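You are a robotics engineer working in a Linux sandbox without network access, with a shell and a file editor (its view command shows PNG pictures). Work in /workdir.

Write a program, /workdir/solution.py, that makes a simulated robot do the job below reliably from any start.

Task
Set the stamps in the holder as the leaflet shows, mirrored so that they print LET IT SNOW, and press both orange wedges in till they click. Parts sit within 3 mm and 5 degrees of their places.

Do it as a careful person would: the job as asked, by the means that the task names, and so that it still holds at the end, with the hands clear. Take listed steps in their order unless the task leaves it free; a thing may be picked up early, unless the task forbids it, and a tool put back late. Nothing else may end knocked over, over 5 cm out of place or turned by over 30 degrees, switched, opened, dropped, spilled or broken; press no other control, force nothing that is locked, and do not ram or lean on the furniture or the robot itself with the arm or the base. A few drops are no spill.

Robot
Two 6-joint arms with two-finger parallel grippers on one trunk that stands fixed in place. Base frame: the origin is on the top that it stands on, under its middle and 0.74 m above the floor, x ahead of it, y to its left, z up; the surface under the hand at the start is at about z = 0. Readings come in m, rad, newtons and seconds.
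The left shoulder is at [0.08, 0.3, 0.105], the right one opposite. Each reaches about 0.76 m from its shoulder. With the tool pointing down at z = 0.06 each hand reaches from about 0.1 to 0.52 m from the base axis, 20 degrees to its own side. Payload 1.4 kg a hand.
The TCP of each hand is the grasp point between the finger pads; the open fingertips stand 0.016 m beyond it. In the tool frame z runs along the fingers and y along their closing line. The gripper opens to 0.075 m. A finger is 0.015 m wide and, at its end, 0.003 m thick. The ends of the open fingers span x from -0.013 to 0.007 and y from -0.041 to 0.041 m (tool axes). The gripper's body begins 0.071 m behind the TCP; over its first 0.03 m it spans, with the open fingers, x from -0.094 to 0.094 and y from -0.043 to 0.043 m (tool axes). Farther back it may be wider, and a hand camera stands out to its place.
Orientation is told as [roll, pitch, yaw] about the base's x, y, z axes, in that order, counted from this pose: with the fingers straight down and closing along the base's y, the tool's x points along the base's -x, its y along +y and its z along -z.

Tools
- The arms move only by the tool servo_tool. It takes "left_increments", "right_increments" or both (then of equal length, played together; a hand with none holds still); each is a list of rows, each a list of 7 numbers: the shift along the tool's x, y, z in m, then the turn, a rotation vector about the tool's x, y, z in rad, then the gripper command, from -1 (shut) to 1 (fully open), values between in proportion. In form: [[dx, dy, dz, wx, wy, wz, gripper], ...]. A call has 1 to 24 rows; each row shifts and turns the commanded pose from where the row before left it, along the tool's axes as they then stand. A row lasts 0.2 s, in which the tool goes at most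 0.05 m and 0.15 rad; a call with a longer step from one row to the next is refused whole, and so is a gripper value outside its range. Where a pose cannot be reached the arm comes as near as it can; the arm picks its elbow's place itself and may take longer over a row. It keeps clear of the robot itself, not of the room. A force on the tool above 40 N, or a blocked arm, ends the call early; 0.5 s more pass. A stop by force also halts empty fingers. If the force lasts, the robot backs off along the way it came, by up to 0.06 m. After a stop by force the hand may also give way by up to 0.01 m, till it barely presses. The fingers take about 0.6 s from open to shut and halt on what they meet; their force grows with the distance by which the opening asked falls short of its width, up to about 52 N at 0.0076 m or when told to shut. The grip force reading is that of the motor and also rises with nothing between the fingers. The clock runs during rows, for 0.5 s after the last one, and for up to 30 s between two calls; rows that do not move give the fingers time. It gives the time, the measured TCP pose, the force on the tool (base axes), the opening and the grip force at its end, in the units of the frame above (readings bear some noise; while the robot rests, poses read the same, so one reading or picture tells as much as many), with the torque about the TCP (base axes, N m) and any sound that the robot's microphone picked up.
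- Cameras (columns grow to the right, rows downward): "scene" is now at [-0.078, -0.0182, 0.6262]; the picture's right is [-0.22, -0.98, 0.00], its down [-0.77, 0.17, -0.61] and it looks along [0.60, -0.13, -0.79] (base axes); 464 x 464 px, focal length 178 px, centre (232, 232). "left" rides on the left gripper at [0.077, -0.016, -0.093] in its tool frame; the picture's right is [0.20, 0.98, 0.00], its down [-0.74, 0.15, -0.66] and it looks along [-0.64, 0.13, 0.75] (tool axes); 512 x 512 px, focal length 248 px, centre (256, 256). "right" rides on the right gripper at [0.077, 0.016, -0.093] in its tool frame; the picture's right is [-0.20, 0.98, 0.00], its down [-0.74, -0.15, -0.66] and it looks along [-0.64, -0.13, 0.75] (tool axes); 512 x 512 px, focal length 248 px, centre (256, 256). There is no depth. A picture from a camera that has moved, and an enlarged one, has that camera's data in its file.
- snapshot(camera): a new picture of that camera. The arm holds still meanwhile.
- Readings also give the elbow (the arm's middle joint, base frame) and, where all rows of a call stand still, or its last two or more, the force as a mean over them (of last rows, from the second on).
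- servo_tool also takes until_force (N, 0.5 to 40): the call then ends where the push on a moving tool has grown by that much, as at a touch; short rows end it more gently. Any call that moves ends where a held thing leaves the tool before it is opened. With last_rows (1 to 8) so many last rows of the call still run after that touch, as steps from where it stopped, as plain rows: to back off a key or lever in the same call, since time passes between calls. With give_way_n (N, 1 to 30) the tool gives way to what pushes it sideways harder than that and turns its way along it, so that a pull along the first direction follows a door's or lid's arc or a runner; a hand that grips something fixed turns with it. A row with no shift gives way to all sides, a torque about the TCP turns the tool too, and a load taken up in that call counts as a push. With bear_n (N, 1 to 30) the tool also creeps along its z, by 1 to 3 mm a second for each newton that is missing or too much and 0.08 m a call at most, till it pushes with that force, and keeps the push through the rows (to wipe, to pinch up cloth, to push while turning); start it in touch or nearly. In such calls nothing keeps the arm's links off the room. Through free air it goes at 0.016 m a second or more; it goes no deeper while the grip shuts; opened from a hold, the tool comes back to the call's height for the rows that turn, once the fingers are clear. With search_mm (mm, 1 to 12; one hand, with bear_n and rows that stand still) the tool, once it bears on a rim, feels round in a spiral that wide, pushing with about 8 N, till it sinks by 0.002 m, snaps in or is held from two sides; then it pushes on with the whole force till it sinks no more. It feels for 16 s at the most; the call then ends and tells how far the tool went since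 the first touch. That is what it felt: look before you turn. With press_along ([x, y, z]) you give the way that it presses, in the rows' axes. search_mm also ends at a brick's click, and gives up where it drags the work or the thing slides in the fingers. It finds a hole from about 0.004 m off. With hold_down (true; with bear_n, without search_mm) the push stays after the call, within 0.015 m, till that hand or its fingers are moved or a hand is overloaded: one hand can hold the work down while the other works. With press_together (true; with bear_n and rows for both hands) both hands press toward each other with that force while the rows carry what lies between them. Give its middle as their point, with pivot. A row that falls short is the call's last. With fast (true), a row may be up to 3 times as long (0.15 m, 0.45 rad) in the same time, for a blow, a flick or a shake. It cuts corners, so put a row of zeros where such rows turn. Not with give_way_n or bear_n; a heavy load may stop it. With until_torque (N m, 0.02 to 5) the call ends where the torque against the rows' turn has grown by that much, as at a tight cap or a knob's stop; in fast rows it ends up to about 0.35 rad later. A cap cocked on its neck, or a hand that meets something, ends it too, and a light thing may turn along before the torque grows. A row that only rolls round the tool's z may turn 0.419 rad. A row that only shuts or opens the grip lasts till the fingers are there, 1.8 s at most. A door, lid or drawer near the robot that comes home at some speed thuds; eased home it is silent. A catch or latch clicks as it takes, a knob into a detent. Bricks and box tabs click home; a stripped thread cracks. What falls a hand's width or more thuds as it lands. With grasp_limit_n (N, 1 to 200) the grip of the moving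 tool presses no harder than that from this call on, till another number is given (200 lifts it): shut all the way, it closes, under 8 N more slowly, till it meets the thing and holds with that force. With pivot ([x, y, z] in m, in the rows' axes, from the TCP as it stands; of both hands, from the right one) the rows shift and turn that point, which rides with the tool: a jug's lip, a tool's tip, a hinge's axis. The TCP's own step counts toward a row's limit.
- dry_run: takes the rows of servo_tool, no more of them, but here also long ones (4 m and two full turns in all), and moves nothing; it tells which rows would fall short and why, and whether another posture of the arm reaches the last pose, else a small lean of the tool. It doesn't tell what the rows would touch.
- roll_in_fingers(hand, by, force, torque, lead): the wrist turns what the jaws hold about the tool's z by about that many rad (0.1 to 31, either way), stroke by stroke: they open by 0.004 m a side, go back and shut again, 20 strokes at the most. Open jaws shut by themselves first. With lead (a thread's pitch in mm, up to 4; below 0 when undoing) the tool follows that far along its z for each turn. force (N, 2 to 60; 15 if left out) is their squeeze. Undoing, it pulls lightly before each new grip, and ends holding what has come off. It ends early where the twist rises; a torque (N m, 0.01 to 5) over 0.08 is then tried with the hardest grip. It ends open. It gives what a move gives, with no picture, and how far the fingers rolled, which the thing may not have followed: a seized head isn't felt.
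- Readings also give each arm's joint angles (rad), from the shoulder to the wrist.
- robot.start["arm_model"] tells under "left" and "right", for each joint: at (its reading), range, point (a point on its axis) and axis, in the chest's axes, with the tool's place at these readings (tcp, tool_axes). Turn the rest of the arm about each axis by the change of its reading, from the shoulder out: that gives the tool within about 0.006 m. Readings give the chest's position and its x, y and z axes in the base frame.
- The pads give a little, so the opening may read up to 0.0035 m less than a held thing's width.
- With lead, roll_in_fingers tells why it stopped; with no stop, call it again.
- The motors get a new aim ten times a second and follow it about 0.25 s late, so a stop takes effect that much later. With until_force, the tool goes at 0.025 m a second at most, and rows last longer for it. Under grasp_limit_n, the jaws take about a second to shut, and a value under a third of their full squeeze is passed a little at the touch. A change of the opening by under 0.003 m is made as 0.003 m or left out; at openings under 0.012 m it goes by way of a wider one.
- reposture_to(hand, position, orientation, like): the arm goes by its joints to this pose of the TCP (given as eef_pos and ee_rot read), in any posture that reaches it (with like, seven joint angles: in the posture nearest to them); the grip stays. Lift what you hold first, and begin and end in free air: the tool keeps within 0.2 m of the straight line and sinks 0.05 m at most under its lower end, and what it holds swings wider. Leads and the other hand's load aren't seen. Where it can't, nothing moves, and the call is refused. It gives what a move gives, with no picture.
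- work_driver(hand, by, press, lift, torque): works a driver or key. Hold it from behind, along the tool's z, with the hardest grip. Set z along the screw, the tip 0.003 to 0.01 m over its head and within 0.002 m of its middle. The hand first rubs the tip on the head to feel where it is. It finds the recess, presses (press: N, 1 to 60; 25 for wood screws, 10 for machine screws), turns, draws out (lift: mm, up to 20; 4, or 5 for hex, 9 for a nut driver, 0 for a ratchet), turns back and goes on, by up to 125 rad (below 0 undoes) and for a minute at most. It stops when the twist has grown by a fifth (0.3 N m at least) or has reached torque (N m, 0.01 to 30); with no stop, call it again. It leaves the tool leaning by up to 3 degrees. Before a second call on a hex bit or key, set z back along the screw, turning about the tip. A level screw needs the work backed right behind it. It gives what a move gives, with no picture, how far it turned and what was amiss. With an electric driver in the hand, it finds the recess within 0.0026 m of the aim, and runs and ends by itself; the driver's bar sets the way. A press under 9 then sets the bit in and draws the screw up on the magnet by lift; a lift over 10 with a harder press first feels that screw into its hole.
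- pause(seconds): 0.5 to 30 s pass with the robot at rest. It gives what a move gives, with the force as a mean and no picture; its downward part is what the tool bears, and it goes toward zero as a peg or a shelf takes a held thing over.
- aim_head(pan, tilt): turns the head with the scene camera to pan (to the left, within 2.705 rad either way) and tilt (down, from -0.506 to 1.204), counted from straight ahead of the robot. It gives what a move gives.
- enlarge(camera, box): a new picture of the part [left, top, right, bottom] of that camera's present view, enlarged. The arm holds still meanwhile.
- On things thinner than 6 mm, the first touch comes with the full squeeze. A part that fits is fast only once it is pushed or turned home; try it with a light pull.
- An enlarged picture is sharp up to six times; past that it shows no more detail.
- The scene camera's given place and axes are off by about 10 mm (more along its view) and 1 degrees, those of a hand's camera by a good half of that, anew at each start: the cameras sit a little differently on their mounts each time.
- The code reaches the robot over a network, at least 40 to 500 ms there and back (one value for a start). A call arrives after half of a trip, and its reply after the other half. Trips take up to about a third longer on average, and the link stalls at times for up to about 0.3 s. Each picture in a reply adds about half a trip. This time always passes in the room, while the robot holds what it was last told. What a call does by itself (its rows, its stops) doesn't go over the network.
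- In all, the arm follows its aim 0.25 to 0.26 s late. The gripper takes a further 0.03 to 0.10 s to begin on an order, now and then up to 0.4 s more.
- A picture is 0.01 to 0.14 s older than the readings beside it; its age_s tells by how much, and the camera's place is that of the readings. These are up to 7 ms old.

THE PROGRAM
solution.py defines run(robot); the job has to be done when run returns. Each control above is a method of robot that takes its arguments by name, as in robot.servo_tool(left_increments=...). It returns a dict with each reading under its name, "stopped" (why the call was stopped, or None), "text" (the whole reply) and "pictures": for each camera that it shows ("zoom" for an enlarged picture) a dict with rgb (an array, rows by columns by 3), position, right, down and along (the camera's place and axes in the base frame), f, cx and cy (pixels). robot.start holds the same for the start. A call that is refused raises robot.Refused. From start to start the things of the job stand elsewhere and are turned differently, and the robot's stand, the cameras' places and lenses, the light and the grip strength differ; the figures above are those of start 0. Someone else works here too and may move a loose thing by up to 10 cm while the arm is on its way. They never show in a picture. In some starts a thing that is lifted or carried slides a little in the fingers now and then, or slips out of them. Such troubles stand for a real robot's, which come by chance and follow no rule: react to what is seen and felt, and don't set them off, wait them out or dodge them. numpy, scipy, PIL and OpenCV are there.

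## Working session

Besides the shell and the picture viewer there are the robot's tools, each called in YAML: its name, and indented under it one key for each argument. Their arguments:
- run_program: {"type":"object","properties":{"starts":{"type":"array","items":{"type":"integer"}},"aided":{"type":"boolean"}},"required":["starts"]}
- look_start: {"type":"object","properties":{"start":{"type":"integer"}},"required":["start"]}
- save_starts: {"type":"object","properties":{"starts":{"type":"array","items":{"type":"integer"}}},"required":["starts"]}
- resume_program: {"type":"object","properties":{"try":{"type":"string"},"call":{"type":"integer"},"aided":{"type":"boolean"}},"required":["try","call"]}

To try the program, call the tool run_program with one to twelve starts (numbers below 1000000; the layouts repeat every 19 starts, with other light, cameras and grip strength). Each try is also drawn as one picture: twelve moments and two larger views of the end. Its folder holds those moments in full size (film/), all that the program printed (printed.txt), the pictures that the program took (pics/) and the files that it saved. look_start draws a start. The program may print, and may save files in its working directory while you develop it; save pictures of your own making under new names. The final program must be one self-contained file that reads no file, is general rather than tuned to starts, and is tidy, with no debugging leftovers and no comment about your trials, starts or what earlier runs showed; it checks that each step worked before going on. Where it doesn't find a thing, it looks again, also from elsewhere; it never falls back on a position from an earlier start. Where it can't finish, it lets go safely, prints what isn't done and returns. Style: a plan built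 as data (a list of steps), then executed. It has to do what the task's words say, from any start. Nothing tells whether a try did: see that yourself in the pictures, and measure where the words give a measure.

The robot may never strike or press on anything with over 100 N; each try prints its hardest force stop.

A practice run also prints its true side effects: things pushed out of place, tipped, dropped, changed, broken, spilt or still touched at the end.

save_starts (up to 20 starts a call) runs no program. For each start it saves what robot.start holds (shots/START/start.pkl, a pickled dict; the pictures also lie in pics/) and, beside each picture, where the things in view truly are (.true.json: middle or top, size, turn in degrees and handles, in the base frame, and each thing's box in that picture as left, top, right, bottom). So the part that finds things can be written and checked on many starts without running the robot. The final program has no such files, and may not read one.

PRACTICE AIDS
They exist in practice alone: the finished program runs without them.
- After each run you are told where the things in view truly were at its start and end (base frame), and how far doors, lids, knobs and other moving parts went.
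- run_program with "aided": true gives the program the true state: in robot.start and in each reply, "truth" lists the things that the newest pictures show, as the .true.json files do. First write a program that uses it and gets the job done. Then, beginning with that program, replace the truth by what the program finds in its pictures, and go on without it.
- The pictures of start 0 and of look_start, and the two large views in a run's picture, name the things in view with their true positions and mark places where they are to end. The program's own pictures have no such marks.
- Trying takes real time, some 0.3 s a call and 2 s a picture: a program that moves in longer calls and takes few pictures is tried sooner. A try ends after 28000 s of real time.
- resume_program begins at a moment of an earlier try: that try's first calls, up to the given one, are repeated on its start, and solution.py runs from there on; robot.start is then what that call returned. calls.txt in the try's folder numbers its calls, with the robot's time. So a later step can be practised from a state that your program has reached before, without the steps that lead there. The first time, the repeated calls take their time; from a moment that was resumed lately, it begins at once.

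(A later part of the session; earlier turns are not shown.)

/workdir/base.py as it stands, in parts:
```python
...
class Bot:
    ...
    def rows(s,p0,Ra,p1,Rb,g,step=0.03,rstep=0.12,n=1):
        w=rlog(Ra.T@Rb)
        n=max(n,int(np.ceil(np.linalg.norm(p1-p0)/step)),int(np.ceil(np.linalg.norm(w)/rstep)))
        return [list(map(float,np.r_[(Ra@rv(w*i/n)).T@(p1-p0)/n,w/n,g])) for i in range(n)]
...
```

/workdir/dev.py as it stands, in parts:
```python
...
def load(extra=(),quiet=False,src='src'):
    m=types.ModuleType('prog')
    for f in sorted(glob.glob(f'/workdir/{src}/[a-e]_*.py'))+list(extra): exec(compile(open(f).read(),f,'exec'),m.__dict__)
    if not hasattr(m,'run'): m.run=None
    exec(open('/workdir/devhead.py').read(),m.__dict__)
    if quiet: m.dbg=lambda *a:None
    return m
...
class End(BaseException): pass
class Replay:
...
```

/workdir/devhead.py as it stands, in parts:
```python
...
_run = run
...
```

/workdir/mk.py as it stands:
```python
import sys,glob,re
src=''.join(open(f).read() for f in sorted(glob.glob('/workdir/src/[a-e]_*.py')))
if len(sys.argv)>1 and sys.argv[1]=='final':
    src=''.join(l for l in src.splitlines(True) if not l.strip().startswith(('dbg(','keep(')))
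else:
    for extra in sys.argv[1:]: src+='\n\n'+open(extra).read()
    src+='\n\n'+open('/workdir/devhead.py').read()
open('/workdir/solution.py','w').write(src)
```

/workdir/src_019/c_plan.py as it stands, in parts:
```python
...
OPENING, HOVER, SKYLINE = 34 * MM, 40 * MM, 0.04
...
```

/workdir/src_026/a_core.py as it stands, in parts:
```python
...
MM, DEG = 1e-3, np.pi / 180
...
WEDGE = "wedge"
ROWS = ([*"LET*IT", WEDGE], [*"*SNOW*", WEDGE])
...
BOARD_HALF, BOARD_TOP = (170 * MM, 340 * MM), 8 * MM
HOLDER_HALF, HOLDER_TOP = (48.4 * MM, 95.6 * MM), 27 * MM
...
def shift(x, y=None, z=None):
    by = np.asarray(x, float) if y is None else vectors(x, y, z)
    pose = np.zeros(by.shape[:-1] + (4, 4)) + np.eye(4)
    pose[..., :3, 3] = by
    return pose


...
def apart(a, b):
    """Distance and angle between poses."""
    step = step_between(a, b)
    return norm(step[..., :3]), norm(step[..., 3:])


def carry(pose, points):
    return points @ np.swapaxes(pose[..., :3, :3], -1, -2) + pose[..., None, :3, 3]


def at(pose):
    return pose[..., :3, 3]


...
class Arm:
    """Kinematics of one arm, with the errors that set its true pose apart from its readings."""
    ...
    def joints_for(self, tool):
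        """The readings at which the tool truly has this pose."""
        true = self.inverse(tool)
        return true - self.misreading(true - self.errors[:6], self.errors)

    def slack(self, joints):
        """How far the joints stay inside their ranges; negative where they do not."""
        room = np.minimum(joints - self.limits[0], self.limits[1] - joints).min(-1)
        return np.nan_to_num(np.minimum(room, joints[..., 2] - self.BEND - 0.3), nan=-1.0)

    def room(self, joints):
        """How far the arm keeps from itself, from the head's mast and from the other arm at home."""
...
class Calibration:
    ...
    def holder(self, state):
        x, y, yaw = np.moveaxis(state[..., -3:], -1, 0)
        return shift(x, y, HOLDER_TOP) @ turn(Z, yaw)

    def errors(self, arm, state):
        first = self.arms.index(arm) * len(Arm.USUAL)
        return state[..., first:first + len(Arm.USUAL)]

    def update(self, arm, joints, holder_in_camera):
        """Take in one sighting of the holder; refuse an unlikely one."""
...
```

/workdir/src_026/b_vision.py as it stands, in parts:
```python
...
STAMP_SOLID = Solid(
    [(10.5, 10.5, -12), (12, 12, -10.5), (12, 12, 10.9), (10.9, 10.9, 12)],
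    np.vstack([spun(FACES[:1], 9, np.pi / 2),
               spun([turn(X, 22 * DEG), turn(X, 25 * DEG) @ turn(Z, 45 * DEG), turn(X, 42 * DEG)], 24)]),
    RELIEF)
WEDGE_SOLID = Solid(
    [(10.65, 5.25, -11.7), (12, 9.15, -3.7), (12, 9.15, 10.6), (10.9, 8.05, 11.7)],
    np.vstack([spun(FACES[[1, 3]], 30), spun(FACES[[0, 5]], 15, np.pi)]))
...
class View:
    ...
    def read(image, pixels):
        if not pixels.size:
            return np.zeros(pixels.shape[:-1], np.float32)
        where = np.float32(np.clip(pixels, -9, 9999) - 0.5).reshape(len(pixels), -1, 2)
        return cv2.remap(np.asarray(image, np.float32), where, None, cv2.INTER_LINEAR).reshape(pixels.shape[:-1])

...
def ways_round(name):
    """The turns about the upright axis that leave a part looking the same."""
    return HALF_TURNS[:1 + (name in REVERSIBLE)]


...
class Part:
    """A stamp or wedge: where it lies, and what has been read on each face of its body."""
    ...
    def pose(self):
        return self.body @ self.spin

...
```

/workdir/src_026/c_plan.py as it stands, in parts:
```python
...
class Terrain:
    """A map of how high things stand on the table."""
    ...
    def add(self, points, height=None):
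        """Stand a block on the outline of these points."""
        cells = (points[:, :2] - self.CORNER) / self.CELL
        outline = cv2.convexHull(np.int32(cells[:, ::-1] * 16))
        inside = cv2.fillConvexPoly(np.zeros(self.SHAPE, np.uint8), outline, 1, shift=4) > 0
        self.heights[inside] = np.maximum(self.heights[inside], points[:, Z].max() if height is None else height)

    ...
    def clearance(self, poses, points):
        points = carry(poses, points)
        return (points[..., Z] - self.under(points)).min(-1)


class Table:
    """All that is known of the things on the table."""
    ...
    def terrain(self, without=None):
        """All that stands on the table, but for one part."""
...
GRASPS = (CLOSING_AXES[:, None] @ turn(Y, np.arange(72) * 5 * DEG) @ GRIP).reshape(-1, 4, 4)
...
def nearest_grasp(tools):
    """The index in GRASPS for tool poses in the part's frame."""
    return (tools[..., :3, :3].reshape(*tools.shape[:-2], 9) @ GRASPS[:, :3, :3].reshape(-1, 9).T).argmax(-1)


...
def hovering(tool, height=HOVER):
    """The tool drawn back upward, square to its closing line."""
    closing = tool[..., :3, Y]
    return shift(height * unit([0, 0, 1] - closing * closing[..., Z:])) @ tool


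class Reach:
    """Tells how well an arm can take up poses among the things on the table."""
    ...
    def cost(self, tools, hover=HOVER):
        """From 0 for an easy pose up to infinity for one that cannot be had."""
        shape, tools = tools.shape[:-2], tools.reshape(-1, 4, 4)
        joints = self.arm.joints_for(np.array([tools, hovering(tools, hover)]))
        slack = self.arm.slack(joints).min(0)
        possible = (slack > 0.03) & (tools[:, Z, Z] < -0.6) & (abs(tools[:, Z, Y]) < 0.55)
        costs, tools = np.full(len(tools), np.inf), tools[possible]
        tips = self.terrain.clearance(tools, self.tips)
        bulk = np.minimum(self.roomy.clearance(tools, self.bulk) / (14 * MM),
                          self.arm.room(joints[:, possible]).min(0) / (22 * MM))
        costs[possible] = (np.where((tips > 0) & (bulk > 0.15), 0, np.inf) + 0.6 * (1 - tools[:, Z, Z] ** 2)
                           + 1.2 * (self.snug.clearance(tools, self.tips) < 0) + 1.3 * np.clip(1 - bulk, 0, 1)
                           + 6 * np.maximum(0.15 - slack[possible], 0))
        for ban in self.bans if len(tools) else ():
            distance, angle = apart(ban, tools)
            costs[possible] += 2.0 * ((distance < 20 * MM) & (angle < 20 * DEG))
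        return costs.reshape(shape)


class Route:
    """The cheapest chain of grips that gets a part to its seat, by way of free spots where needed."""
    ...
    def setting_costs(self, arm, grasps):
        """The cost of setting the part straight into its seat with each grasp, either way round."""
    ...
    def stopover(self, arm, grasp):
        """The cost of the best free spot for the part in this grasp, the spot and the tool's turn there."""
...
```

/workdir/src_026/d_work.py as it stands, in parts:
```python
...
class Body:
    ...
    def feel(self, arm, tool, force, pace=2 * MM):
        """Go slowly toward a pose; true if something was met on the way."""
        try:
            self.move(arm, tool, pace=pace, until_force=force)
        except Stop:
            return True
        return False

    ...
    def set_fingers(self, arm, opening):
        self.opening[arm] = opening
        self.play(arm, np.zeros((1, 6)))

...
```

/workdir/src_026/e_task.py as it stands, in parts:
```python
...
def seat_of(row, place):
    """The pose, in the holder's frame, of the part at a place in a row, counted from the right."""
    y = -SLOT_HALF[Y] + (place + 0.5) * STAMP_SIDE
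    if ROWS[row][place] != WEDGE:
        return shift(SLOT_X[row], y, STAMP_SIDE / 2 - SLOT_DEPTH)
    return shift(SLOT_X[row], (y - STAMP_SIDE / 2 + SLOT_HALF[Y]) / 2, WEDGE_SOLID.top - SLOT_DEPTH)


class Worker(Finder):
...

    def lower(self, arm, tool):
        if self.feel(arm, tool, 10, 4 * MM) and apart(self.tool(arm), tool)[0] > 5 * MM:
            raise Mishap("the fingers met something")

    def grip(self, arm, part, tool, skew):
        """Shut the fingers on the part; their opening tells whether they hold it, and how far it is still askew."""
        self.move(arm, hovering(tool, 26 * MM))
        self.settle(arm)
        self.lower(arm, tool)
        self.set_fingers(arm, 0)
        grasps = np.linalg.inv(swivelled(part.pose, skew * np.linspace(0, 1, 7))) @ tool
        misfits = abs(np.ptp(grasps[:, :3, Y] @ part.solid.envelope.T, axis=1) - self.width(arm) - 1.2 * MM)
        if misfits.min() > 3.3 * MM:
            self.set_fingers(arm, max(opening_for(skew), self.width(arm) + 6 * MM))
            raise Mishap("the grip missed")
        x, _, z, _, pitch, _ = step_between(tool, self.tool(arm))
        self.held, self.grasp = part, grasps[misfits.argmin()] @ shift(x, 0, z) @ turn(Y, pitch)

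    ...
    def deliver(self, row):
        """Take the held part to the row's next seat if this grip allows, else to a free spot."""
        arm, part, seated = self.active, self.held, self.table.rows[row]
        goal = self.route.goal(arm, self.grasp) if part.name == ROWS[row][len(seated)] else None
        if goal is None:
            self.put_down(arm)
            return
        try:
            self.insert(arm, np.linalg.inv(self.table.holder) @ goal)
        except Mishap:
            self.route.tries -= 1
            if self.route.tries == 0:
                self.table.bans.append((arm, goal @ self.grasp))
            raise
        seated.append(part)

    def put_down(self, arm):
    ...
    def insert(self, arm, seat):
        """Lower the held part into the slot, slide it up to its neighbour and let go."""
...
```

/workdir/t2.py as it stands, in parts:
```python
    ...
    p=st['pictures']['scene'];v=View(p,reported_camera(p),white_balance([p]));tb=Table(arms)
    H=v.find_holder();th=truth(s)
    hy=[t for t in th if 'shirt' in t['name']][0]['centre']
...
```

```bash
cd /workdir; for r in runs/026_start1*; do echo "$(basename $r): $(grep -h 'MISHAP\|UNDO\|REFUSED' $r/notes.txt | cut -d' ' -f2- | cut -c1-60 | sort | uniq -c | tr '\n' ';')"; done; n=$(grep -n "set wedge in row 1" runs/026_start163/notes.txt | cut -d: -f1); tail -n +$n runs/026_start163/notes.txt | grep "PICK\|PUT\|MISHAP\|is wedge\|part? wedge\|landed\|grasp" | cut -c1-130 | head -48
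```

```text
026_start156: 
026_start162:       1 MISHAP the part needs another grip;
026_start163: 
026_start164: 
026_start165:       1 MISHAP a pose was out of reach;
026_start169: 
026_start170:       1 MISHAP the part slipped out;
026_start177:       2 MISHAP the fingers met something;      1 MISHAP the part needs another grip;
[302]  part? wedge 1.060 [344.31  26.96  17.15]
[302]   is wedge [0. 0. 0.] up [-0.  1. -0.] yaw 32.821
[302] PICK wedge left 3.991 [342.63  25.88  34.65] tilt -0.000 skew 0.000
[307]  part? wedge 1.214 [346.5   30.2   18.88]
[307]   is wedge [0. 0. 0.] up [-0.  1. -0.] yaw 32.539
[312]   grasp 1.196 [-0.88 -0.03 18.4 ] [ 0.92 -0.   16.86] [-0.01  0.16 -0.  ]
[312] PUT 3.991 [0.21 0.18 0.01] -0.000
[314]   grasp 1.148 [-1.39  0.02 19.12] [-0.88 -0.03 18.4 ] [-0.02  0.01  0.01]
[316]   landed [-0.89  1.14  1.34 -0.26  0.08  0.08]
[318] PICK wedge left 2.886 [203.68 180.62  29.6 ] tilt -45.000 skew 0.000
[320]  part? wedge 1.303 [214.26 181.11  18.07]
[320]   is wedge [0. 0. 0.] up [-0.  1. -0.] yaw -179.750
[325]   grasp 1.256 [ 1.82 -0.   19.  ] [ 1.98 -0.   17.91] [ 0.01  1.66 -0.02]
[325] PUT 2.504 [0.14 0.07 0.01] 35.000
[328]   grasp 1.394 [ 2.3  -0.09 18.33] [ 1.82 -0.   19.  ] [-0.   -0.42 -0.02]
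[330]   landed [ 3.18  0.68 -2.58 -0.04  0.43 -0.19]
[332] PICK wedge right 0.622 [144.09  73.4   42.  ] tilt -5.000 skew 0.000
[337]  part? wedge 1.163 [145.83  82.13  24.95]
[337]   is wedge [0. 0. 0.] up [-0. -0.  1.] yaw -30.087
[342]   grasp 1.167 [ 0.64  0.78 19.32] [ 2.47  0.   17.1 ] [ 0.03 -1.52 -0.02]
[342] PUT 1.702 [0.14 0.07 0.01] -5.000
[344]   grasp 1.226 [ 0.76  0.83 19.16] [ 0.64  0.78 19.32] [ 0.05  0.11 -0.05]
[346]   landed [ 0.92  1.28 -2.7  -0.27 -0.11 -0.44]
[348] PICK wedge right 0.622 [142.41  73.72  40.08] tilt -5.000 skew 0.000
[350]  part? wedge 1.216 [142.04  71.3   25.88]
[350]   is wedge [0. 0. 0.] up [ 0. -0.  1.] yaw -90.539
[355]   grasp 1.302 [ 0.65  1.14 22.25] [ 1.99 -0.   19.3 ] [-0.02 -0.58  0.07]
[355] PUT 1.701 [0.14 0.07 0.01] -5.000
[357]   grasp 1.344 [ 0.38  1.08 22.72] [ 0.65  1.14 22.25] [-0.03  0.11  0.06]
[359]   landed [ 0.02  0.81 -2.96  0.18  0.01  0.36]
[361] PICK wedge right 0.622 [143.04  74.57  40.34] tilt -5.000 skew 0.000
[363]  part? wedge 1.225 [142.64  72.16  25.61]
[363]   is wedge [0. 0. 0.] up [ 0. -0.  1.] yaw -91.320
[368]   grasp 1.309 [ 0.38  1.12 20.82] [ 2.08  0.   18.13] [-0.02 -0.93  0.05]
[368] PUT 1.701 [0.14 0.07 0.01] -5.000
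[370]   grasp 1.311 [ 0.09  1.08 21.28] [ 0.38  1.12 20.82] [-0.03  0.05  0.04]
[372]   landed [-0.92  0.42 -2.83  0.03  0.12  0.07]
[374] PICK wedge right 0.622 [143.37  75.48  40.31] tilt -5.000 skew 0.000
[376]  part? wedge 1.223 [142.24  73.26  25.68]
[376]   is wedge [0. 0. 0.] up [ 0. -0.  1.] yaw -90.916
[381]   grasp 1.336 [ 0.85  1.12 21.56] [ 2.33 -0.   18.87] [-0.01 -0.97  0.04]
[381] PUT 1.701 [0.14 0.07 0.01] -5.000
[383]   grasp 1.346 [ 0.6   1.07 22.01] [ 0.85  1.12 21.56] [-0.02  0.06  0.03]
[385]   landed [ 0.5  -0.16 -3.18  0.04 -0.11  0.25]
[387] PICK wedge right 0.622 [143.95  74.12  40.52] tilt -5.000 skew 0.000
[389]  part? wedge 1.202 [142.67  72.25  26.12]
[389]   is wedge [0. 0. 0.] up [ 0. -0.  1.] yaw -90.988
[394]   grasp 1.297 [ 0.66  1.23 21.73] [ 1.86 -0.   18.74] [-0.03 -0.92  0.05]
```

```bash
cd /workdir; cat > t37.py <<'E'
# why does goal() decline?
from dev import *
m=load(quiet=True,src=sys.argv[1]);globals().update({k:v for k,v in m.__dict__.items() if k[0]!='_' and k!='log'})
g0=m.Route.goal
def goal(s,arm,grasp):
    r=g0(s,arm,grasp)
    if len(m._calls)>int(sys.argv[3]):
        for nm,g in(('measured',grasp),('nominal',GRASPS[nearest_grasp(grasp)])):
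            gs=ways_round(s.part.name)@g;R=s.reach[arm];tips=carry(gs,R.tips)
            tn=np.where(tips[...,Z]<STAMP_SOLID.top+2*MM,-tips[...,Y],0).max(-1)
            t=shift(0,0,1.5*MM)@s.seat@gs;j=arm.joints_for(np.array([t,hovering(t,.03)]))
            print(len(m._calls),nm,r is not None,s.tries,'set',s.setting_costs(arm,g[None])[:,0],'stop %.2f'%s.stopover(arm,grasp)[0],'neigh',tn*1e3,'slack',arm.slack(j).min(0),'tips',R.terrain.clearance(t,R.tips)*1e3,'snug',R.snug.clearance(t,R.tips)*1e3,'bulk',R.roomy.clearance(t,R.bulk)*1e3,'room',arm.room(j).min(0)*1e3)
    return r
m.Route.goal=goal
try: m._run(Replay(sys.argv[2],m,int(sys.argv[4])))
except End as e: print(e)
E
python3 t37.py src_026 026_start163 335 375
```

```text
342 measured False 2 set [inf inf] stop 1.70 neigh [ 7.52 14.95] slack [-0.1  -0.53] tips [6.1 6.1] snug [ 6.1  -9.29] bulk [17.55 18.63] room [ 81.45 174.58]
342 nominal False 2 set [0.62  inf] stop 1.70 neigh [ 6.66 16.11] slack [ 0.05 -0.54] tips [4.21 4.21] snug [  4.21 -11.08] bulk [15.61 17.2 ] room [ 99.26 174.6 ]
355 measured False 2 set [inf inf] stop 1.70 neigh [ 7.85 12.93] slack [-0.06 -0.54] tips [8.94 8.94] snug [ 0.42 -6.26] bulk [20.38 21.65] room [ 85.39 173.64]
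355 nominal False 2 set [0.62  inf] stop 1.70 neigh [ 6.66 16.11] slack [ 0.05 -0.54] tips [4.21 4.21] snug [  4.21 -11.08] bulk [15.61 17.2 ] room [ 99.26 174.6 ]
368 measured False 2 set [inf inf] stop 1.70 neigh [ 7.99 14.49] slack [-0.05 -0.54] tips [7.52 7.52] snug [-1.   -7.73] bulk [18.95 20.19] room [ 86.28 173.74]
368 nominal False 2 set [0.62  inf] stop 1.70 neigh [ 6.66 16.11] slack [ 0.05 -0.54] tips [4.21 4.21] snug [  4.21 -11.08] bulk [15.61 17.2 ] room [ 99.26 174.6 ]
end of log
```

```bash
cd /workdir; for s in 177 170 165; do f=runs/026_start$s/notes.txt; for n in $(grep -n "MISHAP the fingers\|MISHAP the part slip\|out of reach$" $f | cut -d: -f1); do echo "-- $s"; sed -n "$((n-7)),$((n))p" $f | cut -c1-190; done; done
```

```text
-- 177
[287]   holder 0.970 [-2.09 -0.69 -2.68  0.16  0.04 -0.25]
[288]   play right 4 t 499.900 [ 312.88 -250.22   76.36] F [1.3, -0.4, 0.6] w 0.005  
[288]   off [ 0.24 -0.08 -0.46  0.23  0.37 -0.36]
[289]   holder 0.972 [-1.72 -0.26 -2.57  0.11  0.16 -0.13]
[290]   play right 4 t 501.400 [ 313.08 -250.98   65.9 ] F [0.2, -0.1, 0.8] w 0.005  
[290]   off [ 0.32 -1.34 -0.99  0.17  0.14 -0.2 ]
[291]   play right 4 t 502.800 [ 312.79 -250.87   59.67] F [-2.3, 0.0, 0.1] w 0.005 stopped in row 4 (right hand): the force on the tool changed by as much as was asked; the commanded pose n
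[291] MISHAP the fingers met something
-- 177
[488]   holder 0.961 [-2.05 -1.   -2.01  0.22 -0.02 -0.15]
[489]   play right 4 t 791.800 [ 266.83 -250.47   77.41] F [1.3, 0.9, 1.1] w 0.005  
[489]   off [ 0.58 -0.4  -0.75  0.5   0.33 -0.22]
[490]   holder 0.958 [-1.78 -0.7  -1.82  0.08 -0.11 -0.13]
[491]   play right 4 t 793.300 [ 267.43 -250.82   66.29] F [-0.9, -0.3, 1.3] w 0.005  
[491]   off [ 0.17 -1.11 -0.66  0.13  0.14  0.03]
[492]   play right 4 t 794.700 [ 267.45 -251.11   60.06] F [-0.3, -0.7, 0.5] w 0.005 stopped in row 4 (right hand): the force on the tool changed by as much as was asked; the commanded pose 
[492] MISHAP the fingers met something
-- 170
[390]   off [ 0.79  2.57  0.23 -0.28 -0.29  0.19]
[391]   play left 1 t 752.200 [233.57 235.76  40.02] F [-1.0, 1.5, -0.7] w 0.023  
[392]   play left 5 t 754.000 [234.9  237.09  78.67] F [0.8, -0.3, -2.3] w 0.023  
[392]   off [ 0.68  1.95  1.36 -0.4   0.09  0.12]
[393]   grasp 1.176 [-0.71 -0.34 18.34] [ 1.47  0.   17.08] [ 0.02 -0.28 -0.02]
[393] PUT 1.156 [0.27 0.07 0.01] -0.000
[394]   play left 7 t 756.900 [272.53  93.59  86.13] F [-0.8, 0.3, -0.4] w 0.000 stopped in row 6 (left hand): the held thing left the tool; the commanded pose is now the measured one ['stop
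[394] MISHAP the part slipped out
-- 165
[230]   play left 5 t 396.600 [ 188.65 -163.44   68.93] F [0.2, -0.4, -0.7] w 0.023  
[230]   off [ 4.44  0.79  0.94  0.   -0.01 -0.  ]
[231]   grasp 1.016 [ 0.42 -0.15 18.07] [ 0.76  0.   17.53] [-0.03  0.33  0.03]
[231] PUT 1.784 [ 0.2  -0.14  0.01] 35.000
[232]   play left 21 t 401.700 [ 183.97 -138.59   73.39] F [-0.2, 1.6, -0.7] w 0.023  
[233]   grasp 1.418 [ 0.46 -0.23 18.07] [ 0.42 -0.15 18.07] [-0.03 -0.05  0.02]
[234]   play left 9 t 403.600 [ 183.89 -138.44   58.72] F [0.0, 0.4, 0.6] w 0.023  ["left hand out of reach, approached as far as the arm can: row 5 (row 5: the arm would meet the robot's bo
[234] MISHAP a pose was out of reach
```

```bash
cd /workdir; cat > t38.py <<'E'
from dev import *
import json
m=load(quiet=True);globals().update({k:v for k,v in m.__dict__.items() if k[0]!='_' and k!='log'})
H={}
for s in range(19):
    for f in glob.glob(f'shots/{s}/pics/*.true.json'):
        for t in json.load(open(f))['things']:
            if 'shirt' in t['name']: H.setdefault((round(t['centre'][0]+.022,2),round(t['centre'][1]-.499,2)),set()).add(s)
st=pickle.load(open('shots/0/start.pkl','rb'));arms=[Arm(h,st) for h in('right','left')]
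for (x,y),ss in sorted(H.items()):
    tb=Table(arms);tb.fixed=Terrain(BOARD_TOP);tb.holder=shift(x+.005,y,HOLDER_TOP);print((x,y),ss)
    for r in range(2):
        for i,name in enumerate(ROWS[r]):
            P=Part(WEDGE_SOLID if name==WEDGE else STAMP_SOLID,tb.holder@seat_of(r,i));P.name=name
            R=Route.__new__(Route);R.part,R.seat,R.reach=P,P.pose,{a:Reach(tb,a,P) for a in arms}
            out=[]
            for a in arms:
                c=R.setting_costs(a,GRASPS[:72] if 0 else GRASPS)[0];k=np.flatnonzero(np.isfinite(c));k=k[np.argsort(c[k])][:5]
                out.append(a.side[0]+': '+' '.join('%s%+d(%.1f)'%('ab'[int(GRASPS[j][Y,X]>0)],round(np.arcsin(GRASPS[j][Z,X])/DEG),c[j]) for j in k))
            if min(R.setting_costs(a,GRASPS).min() for a in arms)>.15 or (y>0 and i>4): print('  ',r,i,name,*out)
            P.seat=seat_of(r,i);tb.parts.append(P)
E
python3 t38.py
```

```text
(0.26, -0.17) {8, 14}
(0.26, 0.03) {11}
   0 5 T r: a-10(0.1) a-5(0.1) a-15(0.2) a-20(0.5) a-25(0.9) l: b-25(0.6)
   0 6 wedge r: a-10(0.1) a-15(0.3) l: a+20(0.8) a+15(0.9)
   1 5 * r: a-5(0.0) a-10(0.1) a-15(0.2) a+0(0.5) a-20(0.5) l: b-25(0.6)
   1 6 wedge r: a-5(0.1) a-10(0.1) a-15(0.3) l: 
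(0.3, -0.32) {4, 6}
(0.3, -0.22) {13, 7}
(0.3, -0.17) {1}
(0.3, -0.12) {0, 2, 5, 9, 12, 15, 16, 17}
(0.3, -0.07) {18, 10, 3}
```

```bash
cd /workdir; cat > t39.py <<'E'
from dev import *
m=load(quiet=True,src=sys.argv[1]);globals().update({k:v for k,v in m.__dict__.items() if k[0]!='_' and k!='log'})
f0=m.Route.first_grip
def fg(s):
    if len(m._calls)>int(sys.argv[3]):
        print(len(m._calls),at(s.table.holder)*1e3,[a.errors[:6]/DEG for a in s.table.arms])
        for a,R in s.reach.items():
            for j in range(144):
                g=GRASPS[j]
                if g[Z,Z]>-.88: continue
                t=shift(0,0,1.5*MM)@s.seat@g;q=a.joints_for(np.array([t,hovering(t,.03)]));tips=carry(g,R.tips)
                if a.slack(q).min()>-.1: print(a.side,'ab'[int(g[Y,X]>0)],round(np.arcsin(g[Z,X])/DEG),'set %.2f pick %.2f'%(s.setting_costs(a,g[None])[0,0],R.cost(s.part.pose@g)),'slack %.2f'%a.slack(q).min(),'neigh %.1f'%(np.where(tips[...,Z]<STAMP_SOLID.top+2*MM,-tips[...,Y],0).max(-1)*1e3),'tips %.1f snug %.1f bulk %.1f'%(R.terrain.clearance(t,R.tips)*1e3,R.snug.clearance(t,R.tips)*1e3,R.roomy.clearance(t,R.bulk)*1e3),q[0])
        raise End('')
    return f0(s)
m.Route.first_grip=fg
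try: m._run(Replay(sys.argv[2],m))
except End as e: print(e)
E
python3 t39.py src_026 026_start163 345
```

```text
348 [249.95  34.7   27.  ] [array([-0.3 ,  0.35,  0.32,  1.36, -0.15,  1.49]), array([ 1.41,  0.54, -0.22,  2.81, -1.28,  1.6 ])]
right a -25 set inf pick 0.11 slack 0.70 neigh 10.7 tips 2.2 snug -7.0 bulk 11.1 [ 1.06  0.52  1.47  0.73  1.36 -0.51]
right a -20 set inf pick 0.07 slack 0.56 neigh 9.8 tips 2.7 snug -6.3 bulk 12.5 [ 1.07  0.59  1.33  0.86  1.41 -0.51]
right a -15 set 1.46 pick 0.04 slack 0.41 neigh 8.8 tips 3.2 snug -5.5 bulk 13.8 [ 1.09  0.68  1.18  1.    1.45 -0.5 ]
right a -10 set 1.31 pick 0.02 slack 0.25 neigh 7.8 tips 3.7 snug -1.0 bulk 14.8 [ 1.11  0.78  1.01  1.15  1.5  -0.5 ]
right a -5 set 0.62 pick 0.00 slack 0.05 neigh 6.7 tips 4.2 snug 4.2 bulk 15.6 [ 1.12  0.9   0.79  1.33  1.54 -0.48]
left a 10 set inf pick inf slack -0.06 neigh 5.2 tips 2.4 snug 2.4 bulk 28.5 [-0.53 -0.08  2.26  0.82  1.75 -2.12]
left a 15 set inf pick inf slack -0.01 neigh 4.9 tips 1.3 snug 1.3 bulk 26.0 [-0.47 -0.11  2.31  0.76  1.83 -2.07]
left a 20 set 1.09 pick inf slack 0.04 neigh 4.7 tips 0.2 snug 0.2 bulk 26.6 [-0.42 -0.12  2.36  0.7   1.92 -2.02]
left a 25 set inf pick inf slack 0.08 neigh 4.4 tips -0.9 snug -0.9 bulk 24.5 [-0.36 -0.13  2.41  0.64  2.01 -1.98]
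left b 0 set inf pick -0.00 slack 0.43 neigh 19.0 tips 4.7 snug -11.8 bulk 16.2 [-0.87  0.22  1.89  0.99  1.59  0.69]
left b 5 set inf pick 0.00 slack 0.37 neigh 20.1 tips 3.6 snug -12.9 bulk 13.4 [-0.9   0.29  1.82  1.05  1.54  0.66]
left b 10 set inf pick 0.02 slack 0.30 neigh 21.1 tips 2.4 snug -14.1 bulk 10.4 [-0.93  0.36  1.75  1.12  1.48  0.62]
left b 15 set inf pick 0.04 slack 0.23 neigh 21.8 tips 1.3 snug -15.2 bulk 7.2 [-0.95  0.43  1.68  1.19  1.44  0.59]
left b 20 set inf pick 0.13 slack 0.16 neigh 30.8 tips 0.2 snug -16.3 bulk 3.8 [-0.98  0.5   1.62  1.27  1.39  0.55]
left b 25 set inf pick 0.61 slack 0.09 neigh 31.7 tips -0.9 snug -17.4 bulk 0.3 [-1.    0.58  1.55  1.34  1.35  0.52]
left b -25 set inf pick 0.11 slack 0.73 neigh 11.3 tips 2.2 snug -6.4 bulk 22.7 [-0.66 -0.06  2.19  0.68  1.94  0.85]
left b -20 set inf pick 0.07 slack 0.68 neigh 12.2 tips 2.7 snug -7.4 bulk 21.9 [-0.71 -0.02  2.14  0.74  1.86  0.82]
left b -15 set inf pick 0.04 slack 0.62 neigh 14.0 tips 3.2 snug -8.5 bulk 18.5 [-0.75  0.04  2.08  0.8   1.78  0.79]
left b -10 set inf pick 0.02 slack 0.56 neigh 15.1 tips 3.7 snug -10.4 bulk 18.0 [-0.8   0.09  2.01  0.86  1.72  0.76]
left b -5 set inf pick 0.00 slack 0.50 neigh 16.1 tips 4.2 snug -11.1 bulk 17.2 [-0.83  0.15  1.95  0.92  1.65  0.72]
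```

```bash
cd /workdir; python3 - <<'E'
p='src/c_plan.py';s=open(p).read()
old=s[s.index("        costs[possible] = (np.where((tips > 0)"):s.index("        return costs.reshape(shape)")]
new='''        stretch = np.maximum(self.arm.BEND + 0.6 - joints[:, possible, 2].min(0), 0)
        costs[possible] = (np.where((tips > 0) & (bulk > 0.15), 0, np.inf) + 0.6 * (1 - tools[:, Z, Z] ** 2)
                           + 1.2 * (self.snug.clearance(tools, self.tips) < 0) + 1.3 * np.clip(1 - bulk, 0, 1)
                           + 6 * np.maximum(0.15 - slack[possible], 0) + 5 * stretch)
        for ban in self.bans if len(tools) else ():
            distance, angle = apart(ban, tools)
            costs[possible] += 2.5 * (distance < 20 * MM) * np.maximum(1 - angle / (30 * DEG), 0)
'''
s=s.replace(old,new);open(p,'w').write(s)
p='src/e_task.py';s=open(p).read()
old=s[s.index("        arm, part, seated = self.active, self.held, self.table.rows[row]"):s.index("        try:\n            self.insert(")]
new='''        arm, part, seated = self.active, self.held, self.table.rows[row]
        if part.name != ROWS[row][len(seated)]:
            self.route.tries = 0
        planned = GRASPS[nearest_grasp(self.grasp)]
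        goal, planned_goal = self.route.goal(arm, self.grasp), self.route.goal(arm, planned)
        if goal is None:
            if planned_goal is not None:
                self.table.bans.append((arm, planned_goal @ planned))
            self.put_down(arm)
            return
'''
s=s.replace(old,new)
s=s.replace('''    def lower(self, arm, tool):
        if self.feel(arm, tool, 10, 4 * MM) and apart(self.tool(arm), tool)[0] > 5 * MM:''','''    def lower(self, arm, tool, leeway):
        if self.feel(arm, tool, 10, 4 * MM) and apart(self.tool(arm), tool)[0] > leeway:''')
s=s.replace('''        self.lower(arm, tool)
        self.set_fingers(arm, 0)''','''        self.lower(arm, tool, 5 * MM)
        self.set_fingers(arm, 0)''')
s=s.replace('''        self.lower(arm, tool)
        if opening == OPENING:''','''        self.lower(arm, tool, 9 * MM)
        tool = shift(0, 0, max(self.tool(arm)[Z, 3] - tool[Z, 3], 0)) @ tool
        if opening == OPENING:''')
open(p,'w').write(s)
E
grep -n "self.lower" src/e_task.py; (python3 t2.py "range(0,10)" > o1.txt 2>&1 & python3 t2.py "range(10,19)" > o2.txt 2>&1; wait); cat o1.txt o2.txt | grep -v holder | cut -c1-330
```

```text
132:        self.lower(arm, tool, 5 * MM)
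293:        self.lower(arm, tool, 9 * MM)
Traceback (most recent call last):
  File "/workdir/t2.py", line 15, in <module>
Traceback (most recent call last):
  File "/workdir/t2.py", line 15, in <module>
```

```bash
cd /workdir; sed -i 's/v.find_holder()/v.find_holder(.6)/' t2.py; (python3 t2.py "range(0,10)" > o1.txt 2>&1 & python3 t2.py "range(10,19)" > o2.txt 2>&1; wait); cat o1.txt o2.txt | grep -v holder | sed 's/([0-3]\.[0-9])//g; s/([-]0\.0)//g' | cut -c1-260
```

```text
    L:l>,r> E? T:r-25>-25 *:r+15>15 I:r> T:r>,r> w:r>,r-45>35,r> *:r-15>-15 S:r> N:r> O:r> W:r> *:r-10>-10 w:r-45>35,r> 33s
    L:r> E? T:r-15>-15 *:r+20>20 I:r>,r+35>-45,r> T:r> w:l-45>35,r> *:r> S:r-10>-10 N:r> O:r> W:r-10>-10 *:r-10>-10 w:r-40>35,r> 33s
    L:l>,r> E:r+10>10 T:r> *:r> I:r> T:r-15>-15 w:r-45>35,r> *:r-45>35,r> S:l>,r> N:r> O:r-5>-5 W:r> *? w:r-30>-30,r-45>35,r>(4.0) 32s
    L:r-15>-15 E:r>,r> T:r+10>10,r> *:r> I:r> T:r> w:r+30>-50,r> *:r-15>-15 S:l-25>-25 N:r> O:r> W:r+5>5 *:l>,r> w:r-40>35,r> 33s
    L:r> E:r-25>-25 T:r-10>-10 *:r+5>5 I:r+25>25,r> T:r-15>-15 w:r+35>-45,r> *:r> S:l>,l+35>-45,r>(4.3) N:r-15>-15 O:l-40>40,r> W:r> *:r-15>-15 w:r>,l-45>35,r> 33s
    L:r-5>-5 E? T:r-15>-15,r> *:r> I:r> T:r> w:r>,r+35>-45,r> *:r-5>-5 S:l>,r> N:r> O:r-15>-15 W:r>,r> *:r+5>5 w:r>,r+35>-45,r> 33s
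    L:r-25>-25 E:r> T:r-25>-25 *:r> I:r+20>20 T:r-5>-5 w:r>,l+35>-45,r> *:r>,r+35>-45,r> S:r> N:r-5>-5 O:r> W:r> *:r> w:r>,l-45>35,r> 37s
    L:r+5>5 E:r> T:r> *:r> I:r+15>15,r+35>-45,r> T:r>,r> w:r>,l-45>35,r> *:r+5>5 S:r+5>5 N:r> O:r> W:r> *:r> w:r>,r-45>35,r> 43s
    L:r> E:r+10>10 T:r> *:r> I:r> T:r> w:r>,l-45>35,r> *:r> S:l>,r> N:r> O:r> W:r> *:r> w:r>,l-45>35,r> 41s
    L:l>,r> E:r>,r> T:r-5>-5,r> *:r> I:r> T:r> w:r-10>-10,l-45>35,r> *:r+10>10 S:l>,r> N:r> O:r> W:r>,r> *? w:r>,l-45>35,r> 44s
    L:l-25>-25 E:r> T:l>,r+5>5 *:r> I:r-7>5 T:r> w:l+5>5,l+35>-45,r> *:l-25>-25 S:l>,r> N:r> O:r> W:r>,r> *:l-25>-25 w:r>,r-45>35,r> 41s
    L:l-25>-25 E:l-4>20,r> T:l-20>-20,r> *:l-25>-25 I:l-25>-25 T:r>,r-5>-5 w:l>,l-45>35,r-10>-10 *:l>,r> S:l>,r> N:r> O:r> W:r-15>-15 *:r+40>35,r-5>-5 w:l-20>-20,l+35>-45,r-5>-5 54s
    L:l>,r> E:r+20>20 T:r>,r> *:r> I? T:r>,r> w:r-45>35,r> *:r> S:l>,r> N:r> O:r>,r-45>35,r> W:r> *:r-15>-15 w:r-40>35,r> 44s
    L:r> E:r> T:r+5>5,r> *:r> I:r+20>20 T:r> w:r>,r-45>35,r> *:r> S:r-15>-15 N? O:r> W:r>,r> *:r+13> w:r-5>-5,l-45>35,r> 40s
    L:r+5>5 E? T:r-5>-5 *:r> I? T:r> w:r>,r+35>-45,r> *:l+10>10,r> S:r-15>-15 N:r> O:r> W:r> *:r-5>-5 w:r>,l-45>35,r> 39s
    L:r-5>-5 E:~-24r+30>30,r>(4.3) T:l-25>-25 *:r+5>5 I:r> T:r> w:r-15>-15,r+35>-45,r> *:r-5>-5 S:l>,r> N:r> O:r> W:r>,r> *:r> w:r-25>-25,l-45>35,r> 41s
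    L:l>,r> E:r+20>20 T:r-25>-25 *:r+3>15 I? T:r> w:r-25>-25,r+35>-45,r> *:r-5>-5 S:l>,r> N:r> O:r> W:r>,r> *:l+30>-50,r> w:r-45>35,r> 37s
    L:l>,r> E:r> T:r-10>-10 *:r+5>5,r> I? T:r>,r> w:r>,l-45>35,r> *:r+5>5 S:l-25>-25 N:r> O:r> W:r-10>-10 *:l>,r-45>35,r> w:l-45>35,r> 41s
    L:r-15>-15 E:r> T:l>,r+5>5 *:r> I:r+10>10,r> T:r>,r> w:r-45>35,r> *:r-20>-20 S:l-25>-25 N:r> O:l-25>-25 W:r> *:l-45>35,r> w:r>,r-45>35,r> 42s
```

```bash
cd /workdir; python3 mk.py; rm -rf src_027; cp -r src src_027; python3 -c "import ast;ast.parse(open('solution.py').read())"
```

```text
(no output)
```

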